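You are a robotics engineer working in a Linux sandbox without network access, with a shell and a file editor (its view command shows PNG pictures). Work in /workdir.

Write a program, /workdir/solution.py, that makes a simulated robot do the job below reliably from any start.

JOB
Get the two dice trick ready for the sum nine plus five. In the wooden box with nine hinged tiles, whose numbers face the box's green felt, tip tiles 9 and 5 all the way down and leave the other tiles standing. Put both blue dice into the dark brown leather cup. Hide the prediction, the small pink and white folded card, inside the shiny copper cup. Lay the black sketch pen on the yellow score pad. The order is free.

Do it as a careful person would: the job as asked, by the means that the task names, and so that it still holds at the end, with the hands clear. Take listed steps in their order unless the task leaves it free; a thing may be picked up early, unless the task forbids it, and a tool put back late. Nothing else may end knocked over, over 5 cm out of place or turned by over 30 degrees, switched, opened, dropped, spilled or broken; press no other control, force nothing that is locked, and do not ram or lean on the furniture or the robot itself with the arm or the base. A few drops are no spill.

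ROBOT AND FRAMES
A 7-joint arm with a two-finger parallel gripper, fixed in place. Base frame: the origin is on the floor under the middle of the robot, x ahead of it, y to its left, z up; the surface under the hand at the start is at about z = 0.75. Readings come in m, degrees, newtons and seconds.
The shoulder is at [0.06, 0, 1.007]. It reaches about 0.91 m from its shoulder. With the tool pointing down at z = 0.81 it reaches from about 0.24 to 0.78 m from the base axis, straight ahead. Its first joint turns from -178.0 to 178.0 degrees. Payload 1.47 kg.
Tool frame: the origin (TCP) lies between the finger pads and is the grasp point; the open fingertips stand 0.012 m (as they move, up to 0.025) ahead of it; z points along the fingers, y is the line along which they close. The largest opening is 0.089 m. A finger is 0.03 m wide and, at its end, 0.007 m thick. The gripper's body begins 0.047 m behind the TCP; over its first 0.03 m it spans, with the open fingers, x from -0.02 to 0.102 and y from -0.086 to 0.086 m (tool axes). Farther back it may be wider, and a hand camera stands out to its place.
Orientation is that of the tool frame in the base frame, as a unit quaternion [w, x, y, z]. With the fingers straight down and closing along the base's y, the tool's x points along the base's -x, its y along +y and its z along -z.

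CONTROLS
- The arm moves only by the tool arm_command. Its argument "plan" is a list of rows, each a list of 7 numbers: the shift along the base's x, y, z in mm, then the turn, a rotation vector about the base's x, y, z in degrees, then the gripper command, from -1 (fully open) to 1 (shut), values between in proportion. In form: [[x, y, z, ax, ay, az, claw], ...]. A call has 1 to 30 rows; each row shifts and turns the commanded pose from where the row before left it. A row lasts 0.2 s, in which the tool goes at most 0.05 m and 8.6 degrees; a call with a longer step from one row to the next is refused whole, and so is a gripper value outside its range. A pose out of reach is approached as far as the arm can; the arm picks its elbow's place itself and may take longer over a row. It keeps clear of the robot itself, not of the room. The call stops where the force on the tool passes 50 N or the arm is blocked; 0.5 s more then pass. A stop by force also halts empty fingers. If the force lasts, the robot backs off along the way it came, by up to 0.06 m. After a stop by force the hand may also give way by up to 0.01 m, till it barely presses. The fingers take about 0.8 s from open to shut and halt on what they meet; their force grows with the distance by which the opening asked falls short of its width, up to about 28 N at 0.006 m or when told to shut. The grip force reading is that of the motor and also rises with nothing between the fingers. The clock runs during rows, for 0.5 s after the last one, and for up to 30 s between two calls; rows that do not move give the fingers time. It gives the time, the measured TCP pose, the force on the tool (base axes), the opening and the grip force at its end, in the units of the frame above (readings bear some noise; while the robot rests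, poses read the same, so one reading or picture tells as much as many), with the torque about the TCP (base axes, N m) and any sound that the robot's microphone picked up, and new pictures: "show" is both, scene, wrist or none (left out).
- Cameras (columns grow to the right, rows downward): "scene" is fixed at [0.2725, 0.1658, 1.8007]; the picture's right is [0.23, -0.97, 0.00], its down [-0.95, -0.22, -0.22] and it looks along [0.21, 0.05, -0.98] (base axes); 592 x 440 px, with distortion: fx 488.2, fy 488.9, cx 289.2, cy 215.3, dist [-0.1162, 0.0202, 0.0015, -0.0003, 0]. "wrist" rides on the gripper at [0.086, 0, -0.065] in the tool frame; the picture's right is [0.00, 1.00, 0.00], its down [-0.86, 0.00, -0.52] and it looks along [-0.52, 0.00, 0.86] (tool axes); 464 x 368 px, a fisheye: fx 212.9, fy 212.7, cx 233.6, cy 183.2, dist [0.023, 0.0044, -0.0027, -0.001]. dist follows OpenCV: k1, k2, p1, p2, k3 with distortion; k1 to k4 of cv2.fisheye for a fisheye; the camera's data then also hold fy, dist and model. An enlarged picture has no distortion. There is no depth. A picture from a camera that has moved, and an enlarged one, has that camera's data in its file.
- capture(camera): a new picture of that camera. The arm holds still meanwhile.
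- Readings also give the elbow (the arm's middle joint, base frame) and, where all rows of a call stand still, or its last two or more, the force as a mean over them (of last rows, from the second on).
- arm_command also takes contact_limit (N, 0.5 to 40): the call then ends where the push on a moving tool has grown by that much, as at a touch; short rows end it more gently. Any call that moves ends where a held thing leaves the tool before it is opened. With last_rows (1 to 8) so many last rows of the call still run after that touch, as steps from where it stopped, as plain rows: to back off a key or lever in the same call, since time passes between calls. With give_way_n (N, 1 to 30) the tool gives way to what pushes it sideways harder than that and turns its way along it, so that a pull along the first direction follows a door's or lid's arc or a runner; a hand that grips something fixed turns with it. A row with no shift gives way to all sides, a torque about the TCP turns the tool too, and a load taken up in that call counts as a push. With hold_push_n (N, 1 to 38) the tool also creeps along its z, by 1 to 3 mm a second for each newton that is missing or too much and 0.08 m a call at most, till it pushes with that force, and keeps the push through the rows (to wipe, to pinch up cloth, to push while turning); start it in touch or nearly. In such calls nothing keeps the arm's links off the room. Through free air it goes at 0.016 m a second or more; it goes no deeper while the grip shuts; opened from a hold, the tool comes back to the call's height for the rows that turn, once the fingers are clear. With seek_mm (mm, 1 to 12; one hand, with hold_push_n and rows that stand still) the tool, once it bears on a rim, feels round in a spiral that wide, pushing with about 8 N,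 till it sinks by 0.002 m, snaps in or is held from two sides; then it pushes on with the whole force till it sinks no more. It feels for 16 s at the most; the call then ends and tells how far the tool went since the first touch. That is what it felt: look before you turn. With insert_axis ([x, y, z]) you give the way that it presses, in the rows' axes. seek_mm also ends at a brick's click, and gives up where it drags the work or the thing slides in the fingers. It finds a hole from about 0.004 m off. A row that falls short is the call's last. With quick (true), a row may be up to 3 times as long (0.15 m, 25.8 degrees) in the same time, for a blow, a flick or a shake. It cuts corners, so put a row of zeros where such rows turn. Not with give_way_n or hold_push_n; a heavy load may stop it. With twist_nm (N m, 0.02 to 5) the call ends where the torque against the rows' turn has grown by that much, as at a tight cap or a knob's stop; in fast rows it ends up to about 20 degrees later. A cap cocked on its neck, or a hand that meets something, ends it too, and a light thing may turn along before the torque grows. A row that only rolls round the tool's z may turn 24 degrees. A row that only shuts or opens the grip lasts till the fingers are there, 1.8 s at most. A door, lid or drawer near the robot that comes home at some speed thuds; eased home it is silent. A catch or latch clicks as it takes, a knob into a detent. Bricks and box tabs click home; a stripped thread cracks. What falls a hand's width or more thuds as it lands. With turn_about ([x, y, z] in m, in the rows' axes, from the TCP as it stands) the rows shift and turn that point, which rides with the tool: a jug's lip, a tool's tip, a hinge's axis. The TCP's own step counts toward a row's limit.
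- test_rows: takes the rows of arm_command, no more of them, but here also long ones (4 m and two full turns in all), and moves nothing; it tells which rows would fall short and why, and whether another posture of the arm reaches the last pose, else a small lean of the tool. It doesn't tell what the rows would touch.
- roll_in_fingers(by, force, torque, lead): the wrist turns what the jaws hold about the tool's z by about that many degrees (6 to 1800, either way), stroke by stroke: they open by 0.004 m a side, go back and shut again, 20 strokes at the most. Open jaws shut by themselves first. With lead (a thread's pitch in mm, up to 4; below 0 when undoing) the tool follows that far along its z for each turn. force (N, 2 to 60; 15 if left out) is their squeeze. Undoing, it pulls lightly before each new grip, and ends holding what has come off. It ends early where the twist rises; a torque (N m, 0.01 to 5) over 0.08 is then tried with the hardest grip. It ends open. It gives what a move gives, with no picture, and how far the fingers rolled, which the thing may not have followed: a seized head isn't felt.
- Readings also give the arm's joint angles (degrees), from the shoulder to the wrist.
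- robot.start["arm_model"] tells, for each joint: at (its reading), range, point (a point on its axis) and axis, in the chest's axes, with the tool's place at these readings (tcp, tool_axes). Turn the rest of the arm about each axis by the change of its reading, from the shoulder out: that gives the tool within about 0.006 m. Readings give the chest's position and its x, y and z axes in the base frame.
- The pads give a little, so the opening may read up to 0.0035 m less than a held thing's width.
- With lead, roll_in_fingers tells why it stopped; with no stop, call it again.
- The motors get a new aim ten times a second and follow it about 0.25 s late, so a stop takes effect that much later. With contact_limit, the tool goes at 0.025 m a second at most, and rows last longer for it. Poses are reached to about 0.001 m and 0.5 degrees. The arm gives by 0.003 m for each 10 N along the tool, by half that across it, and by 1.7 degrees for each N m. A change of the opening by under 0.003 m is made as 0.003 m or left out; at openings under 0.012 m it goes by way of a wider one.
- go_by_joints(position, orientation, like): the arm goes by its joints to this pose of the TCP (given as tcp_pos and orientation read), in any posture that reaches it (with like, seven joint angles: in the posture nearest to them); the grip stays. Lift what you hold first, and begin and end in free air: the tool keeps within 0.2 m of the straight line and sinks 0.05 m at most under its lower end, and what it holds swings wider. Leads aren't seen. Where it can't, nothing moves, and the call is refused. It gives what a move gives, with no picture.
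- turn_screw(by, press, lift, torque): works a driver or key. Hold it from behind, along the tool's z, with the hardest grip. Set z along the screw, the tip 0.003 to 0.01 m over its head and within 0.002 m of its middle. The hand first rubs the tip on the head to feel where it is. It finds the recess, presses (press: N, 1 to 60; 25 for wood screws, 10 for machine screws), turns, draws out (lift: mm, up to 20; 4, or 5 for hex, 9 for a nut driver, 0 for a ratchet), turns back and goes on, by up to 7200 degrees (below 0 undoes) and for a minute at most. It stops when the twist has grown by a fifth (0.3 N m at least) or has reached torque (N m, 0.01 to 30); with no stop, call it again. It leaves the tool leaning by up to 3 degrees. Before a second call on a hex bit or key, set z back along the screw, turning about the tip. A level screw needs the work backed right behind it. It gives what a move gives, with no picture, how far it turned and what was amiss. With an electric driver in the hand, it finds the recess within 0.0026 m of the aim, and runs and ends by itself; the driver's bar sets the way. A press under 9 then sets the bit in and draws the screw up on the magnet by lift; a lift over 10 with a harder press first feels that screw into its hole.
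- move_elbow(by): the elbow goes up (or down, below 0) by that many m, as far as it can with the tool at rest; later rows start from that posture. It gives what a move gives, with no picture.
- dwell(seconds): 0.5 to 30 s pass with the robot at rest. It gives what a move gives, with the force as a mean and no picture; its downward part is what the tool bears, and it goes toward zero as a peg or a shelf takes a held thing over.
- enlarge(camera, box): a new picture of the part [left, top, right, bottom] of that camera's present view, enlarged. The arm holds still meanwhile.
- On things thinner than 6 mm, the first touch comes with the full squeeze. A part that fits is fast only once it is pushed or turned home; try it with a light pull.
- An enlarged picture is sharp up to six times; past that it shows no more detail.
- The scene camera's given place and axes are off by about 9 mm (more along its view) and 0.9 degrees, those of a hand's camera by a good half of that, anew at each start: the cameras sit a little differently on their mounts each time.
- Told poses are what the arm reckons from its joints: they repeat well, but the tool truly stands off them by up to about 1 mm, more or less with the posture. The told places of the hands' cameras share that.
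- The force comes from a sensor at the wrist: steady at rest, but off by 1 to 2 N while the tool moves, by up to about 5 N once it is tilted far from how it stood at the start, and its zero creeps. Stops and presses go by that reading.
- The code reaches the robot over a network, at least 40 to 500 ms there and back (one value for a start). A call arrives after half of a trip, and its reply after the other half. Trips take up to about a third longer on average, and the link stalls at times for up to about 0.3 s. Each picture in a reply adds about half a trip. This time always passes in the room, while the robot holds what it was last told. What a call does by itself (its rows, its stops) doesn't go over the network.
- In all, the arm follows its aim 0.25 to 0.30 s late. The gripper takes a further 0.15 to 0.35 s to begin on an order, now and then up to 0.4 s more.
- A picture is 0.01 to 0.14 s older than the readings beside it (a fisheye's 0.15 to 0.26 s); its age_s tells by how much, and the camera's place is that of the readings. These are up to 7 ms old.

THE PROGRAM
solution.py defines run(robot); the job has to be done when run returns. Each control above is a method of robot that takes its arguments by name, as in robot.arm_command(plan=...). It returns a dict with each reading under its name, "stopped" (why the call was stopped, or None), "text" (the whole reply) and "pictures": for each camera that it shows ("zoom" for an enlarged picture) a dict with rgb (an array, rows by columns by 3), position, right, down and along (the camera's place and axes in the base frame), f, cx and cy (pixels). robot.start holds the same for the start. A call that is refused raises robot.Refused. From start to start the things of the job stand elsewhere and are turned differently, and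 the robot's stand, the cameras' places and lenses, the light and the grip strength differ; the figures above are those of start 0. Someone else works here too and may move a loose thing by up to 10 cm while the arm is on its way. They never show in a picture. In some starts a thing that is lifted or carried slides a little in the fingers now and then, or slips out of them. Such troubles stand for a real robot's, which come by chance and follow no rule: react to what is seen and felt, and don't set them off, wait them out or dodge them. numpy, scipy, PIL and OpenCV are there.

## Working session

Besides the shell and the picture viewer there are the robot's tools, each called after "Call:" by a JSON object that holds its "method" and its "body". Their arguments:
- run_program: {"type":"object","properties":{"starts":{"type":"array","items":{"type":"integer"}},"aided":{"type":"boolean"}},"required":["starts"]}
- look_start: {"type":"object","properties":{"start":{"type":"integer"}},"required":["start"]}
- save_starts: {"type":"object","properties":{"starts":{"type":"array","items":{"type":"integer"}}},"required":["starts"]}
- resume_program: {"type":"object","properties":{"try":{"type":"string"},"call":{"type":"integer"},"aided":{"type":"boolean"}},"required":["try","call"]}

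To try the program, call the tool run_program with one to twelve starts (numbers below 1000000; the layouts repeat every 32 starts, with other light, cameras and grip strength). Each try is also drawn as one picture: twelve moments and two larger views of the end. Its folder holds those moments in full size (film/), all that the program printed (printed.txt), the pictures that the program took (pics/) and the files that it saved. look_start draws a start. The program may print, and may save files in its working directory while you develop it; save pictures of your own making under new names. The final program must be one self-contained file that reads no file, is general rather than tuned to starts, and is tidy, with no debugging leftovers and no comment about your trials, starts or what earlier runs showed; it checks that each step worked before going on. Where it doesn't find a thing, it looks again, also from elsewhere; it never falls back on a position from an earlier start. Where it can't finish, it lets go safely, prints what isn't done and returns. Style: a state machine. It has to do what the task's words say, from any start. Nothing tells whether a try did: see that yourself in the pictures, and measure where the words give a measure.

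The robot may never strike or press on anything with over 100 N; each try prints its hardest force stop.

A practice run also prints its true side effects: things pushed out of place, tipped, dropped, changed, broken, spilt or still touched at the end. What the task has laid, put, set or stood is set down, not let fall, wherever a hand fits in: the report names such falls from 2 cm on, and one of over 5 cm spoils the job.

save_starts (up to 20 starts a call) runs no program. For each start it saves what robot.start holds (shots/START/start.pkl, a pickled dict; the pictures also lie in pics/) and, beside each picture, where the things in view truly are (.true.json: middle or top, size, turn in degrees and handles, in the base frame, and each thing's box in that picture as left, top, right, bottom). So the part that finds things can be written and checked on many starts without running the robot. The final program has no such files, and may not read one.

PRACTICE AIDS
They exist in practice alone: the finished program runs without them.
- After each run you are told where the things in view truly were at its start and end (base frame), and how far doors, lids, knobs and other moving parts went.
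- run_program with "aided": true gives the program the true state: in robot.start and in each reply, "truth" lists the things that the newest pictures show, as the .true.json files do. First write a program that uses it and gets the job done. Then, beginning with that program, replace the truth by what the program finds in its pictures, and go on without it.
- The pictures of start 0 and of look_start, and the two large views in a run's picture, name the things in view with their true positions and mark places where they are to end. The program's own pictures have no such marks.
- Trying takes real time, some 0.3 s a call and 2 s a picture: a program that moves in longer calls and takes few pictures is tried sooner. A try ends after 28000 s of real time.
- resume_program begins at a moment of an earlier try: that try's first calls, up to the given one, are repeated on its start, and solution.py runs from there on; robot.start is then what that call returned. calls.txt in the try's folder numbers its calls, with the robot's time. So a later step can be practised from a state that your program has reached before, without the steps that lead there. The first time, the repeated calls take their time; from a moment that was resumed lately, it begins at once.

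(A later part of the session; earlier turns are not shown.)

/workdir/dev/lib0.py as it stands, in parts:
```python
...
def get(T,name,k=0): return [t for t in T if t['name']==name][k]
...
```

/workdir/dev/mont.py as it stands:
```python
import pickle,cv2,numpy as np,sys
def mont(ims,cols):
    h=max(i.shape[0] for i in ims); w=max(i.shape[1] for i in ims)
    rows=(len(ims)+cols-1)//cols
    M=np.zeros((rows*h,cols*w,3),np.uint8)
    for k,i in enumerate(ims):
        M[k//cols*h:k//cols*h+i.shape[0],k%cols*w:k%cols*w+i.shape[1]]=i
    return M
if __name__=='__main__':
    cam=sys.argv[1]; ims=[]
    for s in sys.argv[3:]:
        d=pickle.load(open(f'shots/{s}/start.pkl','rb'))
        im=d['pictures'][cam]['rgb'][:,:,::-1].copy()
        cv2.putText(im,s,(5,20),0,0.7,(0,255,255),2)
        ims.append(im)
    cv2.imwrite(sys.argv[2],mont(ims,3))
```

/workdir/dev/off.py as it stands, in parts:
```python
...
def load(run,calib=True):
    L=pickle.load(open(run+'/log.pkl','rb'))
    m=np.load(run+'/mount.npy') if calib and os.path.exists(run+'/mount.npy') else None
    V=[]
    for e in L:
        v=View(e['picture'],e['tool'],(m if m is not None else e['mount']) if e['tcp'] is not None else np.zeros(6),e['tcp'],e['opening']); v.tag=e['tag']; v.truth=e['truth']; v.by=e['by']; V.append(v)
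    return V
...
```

```bash
cd /workdir && python3 - <<'E'
import json,glob
t=json.load(open(glob.glob('shots/6/pics/*scene*.true.json')[0] if glob.glob('shots/6/pics/*scene*.true.json') else glob.glob('shots/6/*scene*.true.json')[0]))
for x in (t if isinstance(t,list) else t.get('things',t)): print(x)
E
ls runs/008_start34 runs/008_start34/pics | head -60; nproc; cat dev/sheet.py; cat dev/lib0.py | head -80
```

```text
{'name': 'number nine tile', 'centre': [0.456, 0.411, 0.789], 'handles': [[0.451, 0.406, 0.809]], 'moves': 'turns', 'axis': [-0.71, 0.71, 0.0], 'pivot': [0.461, 0.416, 0.769], 'now': -0.0, 'shut_open': [0.0, 118.0], 'box': [318, 248, 330, 271]}
{'name': 'number five tile', 'centre': [0.539, 0.327, 0.789], 'handles': [[0.534, 0.323, 0.809]], 'moves': 'turns', 'axis': [-0.71, 0.71, 0.0], 'pivot': [0.544, 0.333, 0.769], 'now': -0.0, 'shut_open': [0.0, 118.0], 'box': [267, 248, 279, 271]}
{'name': 'blue die', 'centre': [0.501, 0.213, 0.759], 'size': [0.018, 0.018, 0.018], 'yaw': -152.0, 'tilt': 0, 'foot_top_z': [0.75, 0.768], 'box': [248, 237, 257, 247]}
{'name': 'dice cup', 'centre': [0.11, 0.444, 0.794], 'size': [0.078, 0.076, 0.088], 'yaw': 53.0, 'tilt': 0, 'foot_top_z': [0.75, 0.838], 'box': [399, 184, 431, 225]}
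{'name': 'blue die', 'centre': [0.649, 0.191, 0.759], 'size': [0.018, 0.018, 0.018], 'yaw': 1.0, 'tilt': 0, 'foot_top_z': [0.75, 0.768], 'box': [196, 260, 206, 270]}
{'name': 'folded card', 'centre': [0.564, 0.126, 0.75], 'size': [0.044, 0.029, 0.001], 'yaw': -135.0, 'tilt': 0, 'foot_top_z': [0.75, 0.751], 'box': [206, 236, 217, 246]}
{'name': 'conjuring cup', 'centre': [0.407, 0.767, 0.79], 'size': [0.078, 0.076, 0.081], 'yaw': 69.0, 'tilt': 0, 'foot_top_z': [0.75, 0.831], 'box': [460, 297, 504, 350]}
{'name': 'black sketch pen', 'centre': [0.269, 0.289, 0.755], 'size': [0.008, 0.008, 0.128], 'yaw': -40.0, 'tilt': 90, 'foot_top_z': [0.75, 0.759], 'box': [310, 216, 348, 221]}
{'name': 'score pad', 'centre': [0.755, -0.025, 0.754], 'size': [0.105, 0.148, 0.008], 'yaw': -27.0, 'tilt': 0, 'foot_top_z': [0.75, 0.758], 'box': [97, 226, 141, 271]}
{'name': 'pen cap', 'centre': [0.225, 0.326, 0.755], 'size': [0.01, 0.01, 0.034], 'yaw': -40.0, 'tilt': 90, 'foot_top_z': [0.75, 0.76], 'box': [347, 215, 360, 219]}
{'name': 'number eight tile', 'centre': [0.477, 0.39, 0.789], 'handles': [[0.472, 0.385, 0.809]], 'moves': 'turns', 'axis': [-0.71, 0.71, 0.0], 'pivot': [0.482, 0.395, 0.769], 'now': -0.0, 'shut_open': [0.0, 118.0], 'box': [306, 248, 317, 271]}
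{'name': 'number seven tile', 'centre': [0.498, 0.369, 0.789], 'handles': [[0.493, 0.364, 0.809]], 'moves': 'turns', 'axis': [-0.71, 0.71, 0.0], 'pivot': [0.503, 0.374, 0.769], 'now': -0.0, 'shut_open': [0.0, 118.0], 'box': [293, 248, 305, 271]}
{'name': 'number six tile', 'centre': [0.518, 0.348, 0.789], 'handles': [[0.514, 0.344, 0.809]], 'moves': 'turns', 'axis': [-0.71, 0.71, 0.0], 'pivot': [0.523, 0.353, 0.769], 'now': -0.0, 'shut_open': [0.0, 118.0], 'box': [280, 248, 292, 271]}
{'name': 'number four tile', 'centre': [0.56, 0.307, 0.789], 'handles': [[0.555, 0.302, 0.809]], 'moves': 'turns', 'axis': [-0.71, 0.71, 0.0], 'pivot': [0.565, 0.312, 0.769], 'now': -0.0, 'shut_open': [0.0, 118.0], 'box': [254, 248, 267, 272]}
{'name': 'number three tile', 'centre': [0.581, 0.286, 0.789], 'handles': [[0.576, 0.281, 0.809]], 'moves': 'turns', 'axis': [-0.71, 0.71, 0.0], 'pivot': [0.586, 0.291, 0.769], 'now': -0.0, 'shut_open': [0.0, 118.0], 'box': [241, 248, 254, 272]}
{'name': 'number tile box', 'centre': [0.587, 0.375, 0.768], 'size': [0.29, 0.21, 0.036], 'yaw': 135.0, 'tilt': 0, 'foot_top_z': [0.75, 0.786], 'box': [200, 251, 344, 329]}
runs/008_start34:
calls.txt
film
film.png
log.pkl
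mount.npy
pics
printed.txt
solution.py

runs/008_start34/pics:
000_scene.json
000_scene.png
000_wrist.json
000_wrist.png
003_wrist.json
003_wrist.png
006_wrist.json
006_wrist.png
008_wrist.json
008_wrist.png
010_wrist.json
010_wrist.png
013_wrist.json
013_wrist.png
015_wrist.json
015_wrist.png
018_wrist.json
018_wrist.png
020_wrist.json
020_wrist.png
021_zoom.json
021_zoom.png
024_wrist.json
024_wrist.png
025_zoom.json
025_zoom.png
027_wrist.json
027_wrist.png
028_zoom.json
028_zoom.png
030_wrist.json
030_wrist.png
031_zoom.json
031_zoom.png
034_wrist.json
034_wrist.png
035_zoom.json
035_zoom.png
037_wrist.json
037_wrist.png
038_zoom.json
038_zoom.png
041_wrist.json
041_wrist.png
042_zoom.json
042_zoom.png
044_wrist.json
044_wrist.png
045_zoom.json
2
import sys,pickle,cv2,numpy as np
sys.path.insert(0,'dev')
from mont import mont
def sheet(run,idx=None,cols=6,w=330,out='tmp/a.png'):
    L=pickle.load(open(run+'/log.pkl','rb')); ims=[]
    for i,e in enumerate(L):
        if idx is not None and i not in idx: continue
        im=e['picture']['rgb'][:,:,::-1]; im=cv2.resize(im,None,fx=w/im.shape[1],fy=w/im.shape[1],interpolation=cv2.INTER_AREA)
        cv2.putText(im,f"{i} {e['tag']}",(3,12),0,0.45,(0,255,255),1); ims.append(im)
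    cv2.imwrite(out,mont(ims,cols)); print(len(L))
if __name__=='__main__':
    a=sys.argv
    sheet(a[1],eval(a[2]) if len(a)>2 else None,int(a[3]) if len(a)>3 else 6,int(a[4]) if len(a)>4 else 330)
import numpy as np, cv2, pickle
from scipy.spatial.transform import Rotation as Rot
def unit(v):
    v=np.asarray(v,float); return v/np.linalg.norm(v)
def down(psi, lean=0.0, toward=0.0):
    p=np.radians(psi); t=np.radians(toward)
    R=np.array([[np.cos(p),np.sin(p),0],[np.sin(p),-np.cos(p),0],[0,0,-1.]])
    return Rot.from_rotvec(np.radians(lean)*np.array([np.sin(t),-np.cos(t),0])).as_matrix()@R
def quat(R):
    x,y,z,w=Rot.from_matrix(R).as_quat(); return [w,x,y,z]
def az(p): return np.degrees(np.arctan2(p[1],p[0]-0.06))
class Arm:
    def __init__(s,robot):
        s.r=robot; s.grip=-1.0; s.T={}; s.n=0; s.note(robot.start)
    def note(s,r):
        s.last=r
        if 'tcp_pos' in r:
            s.p=np.array(r['tcp_pos']); w,x,y,z=r['orientation']; s.R=Rot.from_quat([x,y,z,w]).as_matrix()
        return r
    def rows(s,p,R,step=0.04,turn=8.0):
        d=np.asarray(p)-s.p; v=np.degrees(Rot.from_matrix(R@s.R.T).as_rotvec())
        n=max(1,int(np.ceil(max(np.linalg.norm(d)/step,np.linalg.norm(v)/turn))))
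        return [[*(1000*d/n),*(v/n),s.grip]]*n
    def move(s,p,R=None,step=0.04,**k):
        R=s.R if R is None else R
        rows=s.rows(p,R,step)
        for i in range(0,len(rows),30):
            r=s.note(s.r.arm_command(plan=[[float(x) for x in q] for q in rows[i:i+30]],**k))
            if r['stopped']: print('STOP',r['stopped']); break
        print('move',np.round(p,4),'->',s.p,'err',np.round(1000*(s.p-p),1),round(np.degrees(Rot.from_matrix(R@s.R.T).magnitude()),2),r['joint angles'],r['force'],'t',r['t'])
        return r
    def jaw(s,w):
        s.grip=float(np.clip(1-2*w/0.089,-1,1))
        r=s.note(s.r.arm_command(plan=[[0,0,0,0,0,0,s.grip]]))
        print('jaw',w,r['opening'],r['finger_force'],r['force'],r['stopped']); return r
    def snap(s,name,cam='wrist',box=None):
        r=s.r.capture(camera=cam) if box is None else s.r.enlarge(camera=cam,box=[int(b) for b in box])
        pic=r['pictures'][cam if box is None else 'zoom']
        pickle.dump(dict(pic=pic,p=s.p,R=s.R,truth=r.get('truth')),open(f'{name}.pkl','wb'))
        return pic
def truth(r):
    t=r['truth']
    return t
def get(T,name,k=0): return [t for t in T if t['name']==name][k]
def tip(w): return 0.0591+np.sqrt(0.055**2-(w/2+0.026-0.035)**2)+0.061-0.150
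def wrap(a,p=360): return (a+p/2)%p-p/2
def szoom(a,name,P,half=35):
    c=a.r.start['pictures']['scene']; d=np.asarray(P)-c['position']
    x,y=d@c['right']/(d@c['along']),d@c['down']/(d@c['along']); r2=x*x+y*y; k=1+c['dist'][0]*r2+c['dist'][1]*r2*r2
    u,v=c['cx']+c['f']*x*k,c['cy']+c['fy']*y*k
    a.snap(name,'scene',[max(0,u-half*1.33),max(0,v-half),min(591,u+half*1.33),min(439,v+half)])
def lean_for(p,lim=0.635):
    r=np.hypot(p[0]-0.06,p[1])
    for th in range(0,70):
        t=np.radians(th)
        if np.hypot(r-0.247*np.sin(t)-0.076*np.cos(t),p[2]+0.247*np.cos(t)-0.076*np.sin(t)-1.007)<lim: return th
    return 70
```

```bash
cd /workdir && python3 dev/sheet.py runs/008_start34 "range(1,30)" 6 300; python3 - <<'E'
import json,glob,numpy as np
for s in range(32):
    T={}
    dice=[]
    for f in glob.glob(f'shots/{s}/**/*.true.json',recursive=True):
        t=json.load(open(f)); t=t if isinstance(t,list) else t.get('things',t)
        for x in t:
            if x['name']=='blue die':
                if all(np.hypot(*(np.array(x['centre'])-d['centre'])[:2])>.01 for d in dice): dice.append(x)
            else: T[x['name']]=x
    def rb(x):
        if x is None: return '    -    '
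        c=x['centre']; return '%.2f@%4.0f'%(np.hypot(c[0]-.06,c[1]),np.degrees(np.arctan2(c[1],c[0]-.06)))
    print(s,'dice',[rb(d) for d in dice],*[k[:4]+' '+rb(T.get(k)) for k in ('dice cup','conjuring cup','folded card','black sketch pen','score pad','number five tile')])
E
```

```text
26
0 dice ['0.56@  36', '0.44@  11'] dice 0.58@  71 conj 0.71@  59 fold 0.57@  23 blac 0.41@  53 scor 0.55@  -2 numb 0.63@  35
1 dice ['0.45@  21', '0.40@  30'] dice 0.55@  86 conj 0.85@  74 fold 0.45@   6 blac 0.37@  62 scor 0.59@   7 numb 0.57@  39
2 dice ['0.57@  74', '0.39@  25'] dice 0.50@  82 conj 0.87@  64 fold 0.36@  49 blac 0.43@  66 scor 0.52@  13 numb 0.62@  44
3 dice ['0.54@  37', '0.50@  16'] dice 0.54@  72 conj 0.83@  75 fold 0.53@  23 blac 0.42@  60 scor 0.72@  -5 numb 0.62@  40
4 dice ['0.34@  69', '0.35@  29'] dice 0.54@  72 conj 0.81@  75 fold 0.42@  15 blac 0.39@  69 scor 0.48@   1 numb 0.57@  44
5 dice ['0.57@  64', '0.52@  19'] dice 0.48@  54 conj 0.77@  81 fold 0.40@   7 blac 0.37@  62 scor 0.71@  -6 numb 0.57@  39
6 dice ['0.49@  26', '0.62@  18'] dice 0.45@  84 conj 0.84@  66 fold 0.52@  14 blac 0.36@  54 scor 0.70@  -2 numb 0.58@  34
7 dice ['0.49@  44', '0.38@  27'] dice 0.60@  76 conj 0.85@  74 fold 0.48@  51 blac 0.37@  62 scor 0.63@  -8 numb 0.57@  39
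8 dice ['0.45@   4', '0.49@  -7'] dice 0.49@  48 conj 0.84@  59 fold 0.65@ -13 blac 0.36@  38 scor 0.82@ -11 numb 0.61@  25
9 dice ['0.51@  79', '0.36@  26'] dice 0.57@  87 conj 0.70@  74 fold 0.49@  48 blac 0.39@  69 scor 0.53@   7 numb 0.57@  44
10 dice ['0.40@  51', '0.43@  44'] dice 0.64@  72 conj 0.84@  77 fold 0.60@  51 blac 0.46@  58 scor 0.71@  14 numb 0.67@  40
11 dice ['0.36@  52', '0.37@  13'] dice 0.50@  67 conj 0.77@  72 fold 0.45@  51 blac 0.39@  69 scor 0.59@  19 numb 0.57@  44
12 dice ['0.41@  26', '0.39@  49'] dice 0.50@  63 conj 0.84@  58 fold 0.50@  30 blac 0.39@  69 scor 0.62@   9 numb 0.57@  44
13 dice ['0.42@  48', '0.44@  30'] dice 0.50@  47 conj 0.78@  48 fold 0.53@  11 blac 0.36@  38 scor 0.68@   3 numb 0.61@  25
14 dice ['0.52@  21', '0.41@  19'] dice 0.50@  83 conj 0.80@  61 fold 0.42@  35 blac 0.37@  62 scor 0.49@  -2 numb 0.57@  39
15 dice ['0.49@  11', '0.64@   6'] dice 0.57@  62 conj 0.85@  55 fold 0.59@ -15 blac 0.36@  38 scor 0.81@ -13 numb 0.61@  25
16 dice ['0.54@  54', '0.58@  27'] dice 0.58@  72 conj 0.73@  78 fold 0.38@  26 blac 0.42@  60 scor 0.62@  -1 numb 0.62@  40
17 dice ['0.51@  24', '0.48@  31'] dice 0.57@  70 conj 0.68@  69 fold 0.48@  18 blac 0.37@  62 scor 0.53@  -5 numb 0.57@  39
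18 dice ['0.43@  18', '0.31@  25'] dice 0.56@  83 conj 0.69@  75 fold 0.53@  18 blac 0.37@  62 scor 0.55@   2 numb 0.57@  39
19 dice ['0.51@  28', '0.37@  26'] dice 0.60@  78 conj 0.63@  60 fold 0.66@  12 blac 0.41@  53 scor 0.68@   3 numb 0.63@  35
20 dice ['0.42@  64', '0.47@  30'] dice 0.58@  67 conj 0.85@  70 fold 0.52@  26 blac 0.46@  52 scor 0.73@   4 numb 0.68@  36
21 dice ['0.56@  11', '0.64@   5'] dice 0.49@  37 conj 0.81@  53 fold 0.55@  -8 blac 0.38@  23 scor 0.75@  -8 numb 0.65@  17
22 dice ['0.33@  48', '0.32@  63'] dice 0.60@  71 conj 0.68@  60 fold 0.39@  45 blac 0.37@  62 scor 0.65@   3 numb 0.57@  39
23 dice ['0.58@  77', '0.65@  60'] dice 0.62@  70 conj 0.82@  68 fold 0.60@  36 blac 0.48@  64 scor 0.56@  22 numb 0.67@  44
24 dice ['0.40@  43', '0.46@  26'] dice 0.69@  75 conj 0.71@  60 fold 0.50@  51 blac 0.42@  60 scor 0.55@  11 numb 0.62@  40
25 dice ['0.55@  28', '0.51@  56'] dice 0.57@  80 conj 0.87@  65 fold 0.54@  36 blac 0.41@  53 scor 0.69@  -7 numb 0.63@  35
26 dice ['0.38@  39', '0.52@  47'] dice 0.64@  87 conj 0.74@  78 fold 0.36@  61 blac 0.43@  66 scor 0.61@  10 numb 0.62@  44
27 dice ['0.36@  56', '0.38@  33'] dice 0.52@  50 conj 0.80@  59 fold 0.54@   2 blac 0.41@  53 scor 0.78@   4 numb 0.63@  35
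28 dice ['0.38@  22', '0.61@  18'] dice 0.47@  81 conj 0.79@  63 fold 0.36@  44 blac 0.37@  62 scor 0.45@   6 numb 0.57@  39
29 dice ['0.52@  22', '0.52@   4'] dice 0.56@  49 conj 0.79@  61 fold 0.44@  11 blac 0.36@  38 scor 0.79@  -7 numb 0.61@  25
30 dice ['0.47@  61', '0.47@  39'] dice 0.53@  79 conj 0.71@  75 fold 0.52@   0 blac 0.41@  53 scor 0.51@  17 numb 0.63@  35
31 dice ['0.50@  23', '0.51@  14'] dice 0.61@  63 conj 0.83@  73 fold 0.56@  32 blac 0.46@  58 scor 0.70@  11 numb 0.67@  40
```

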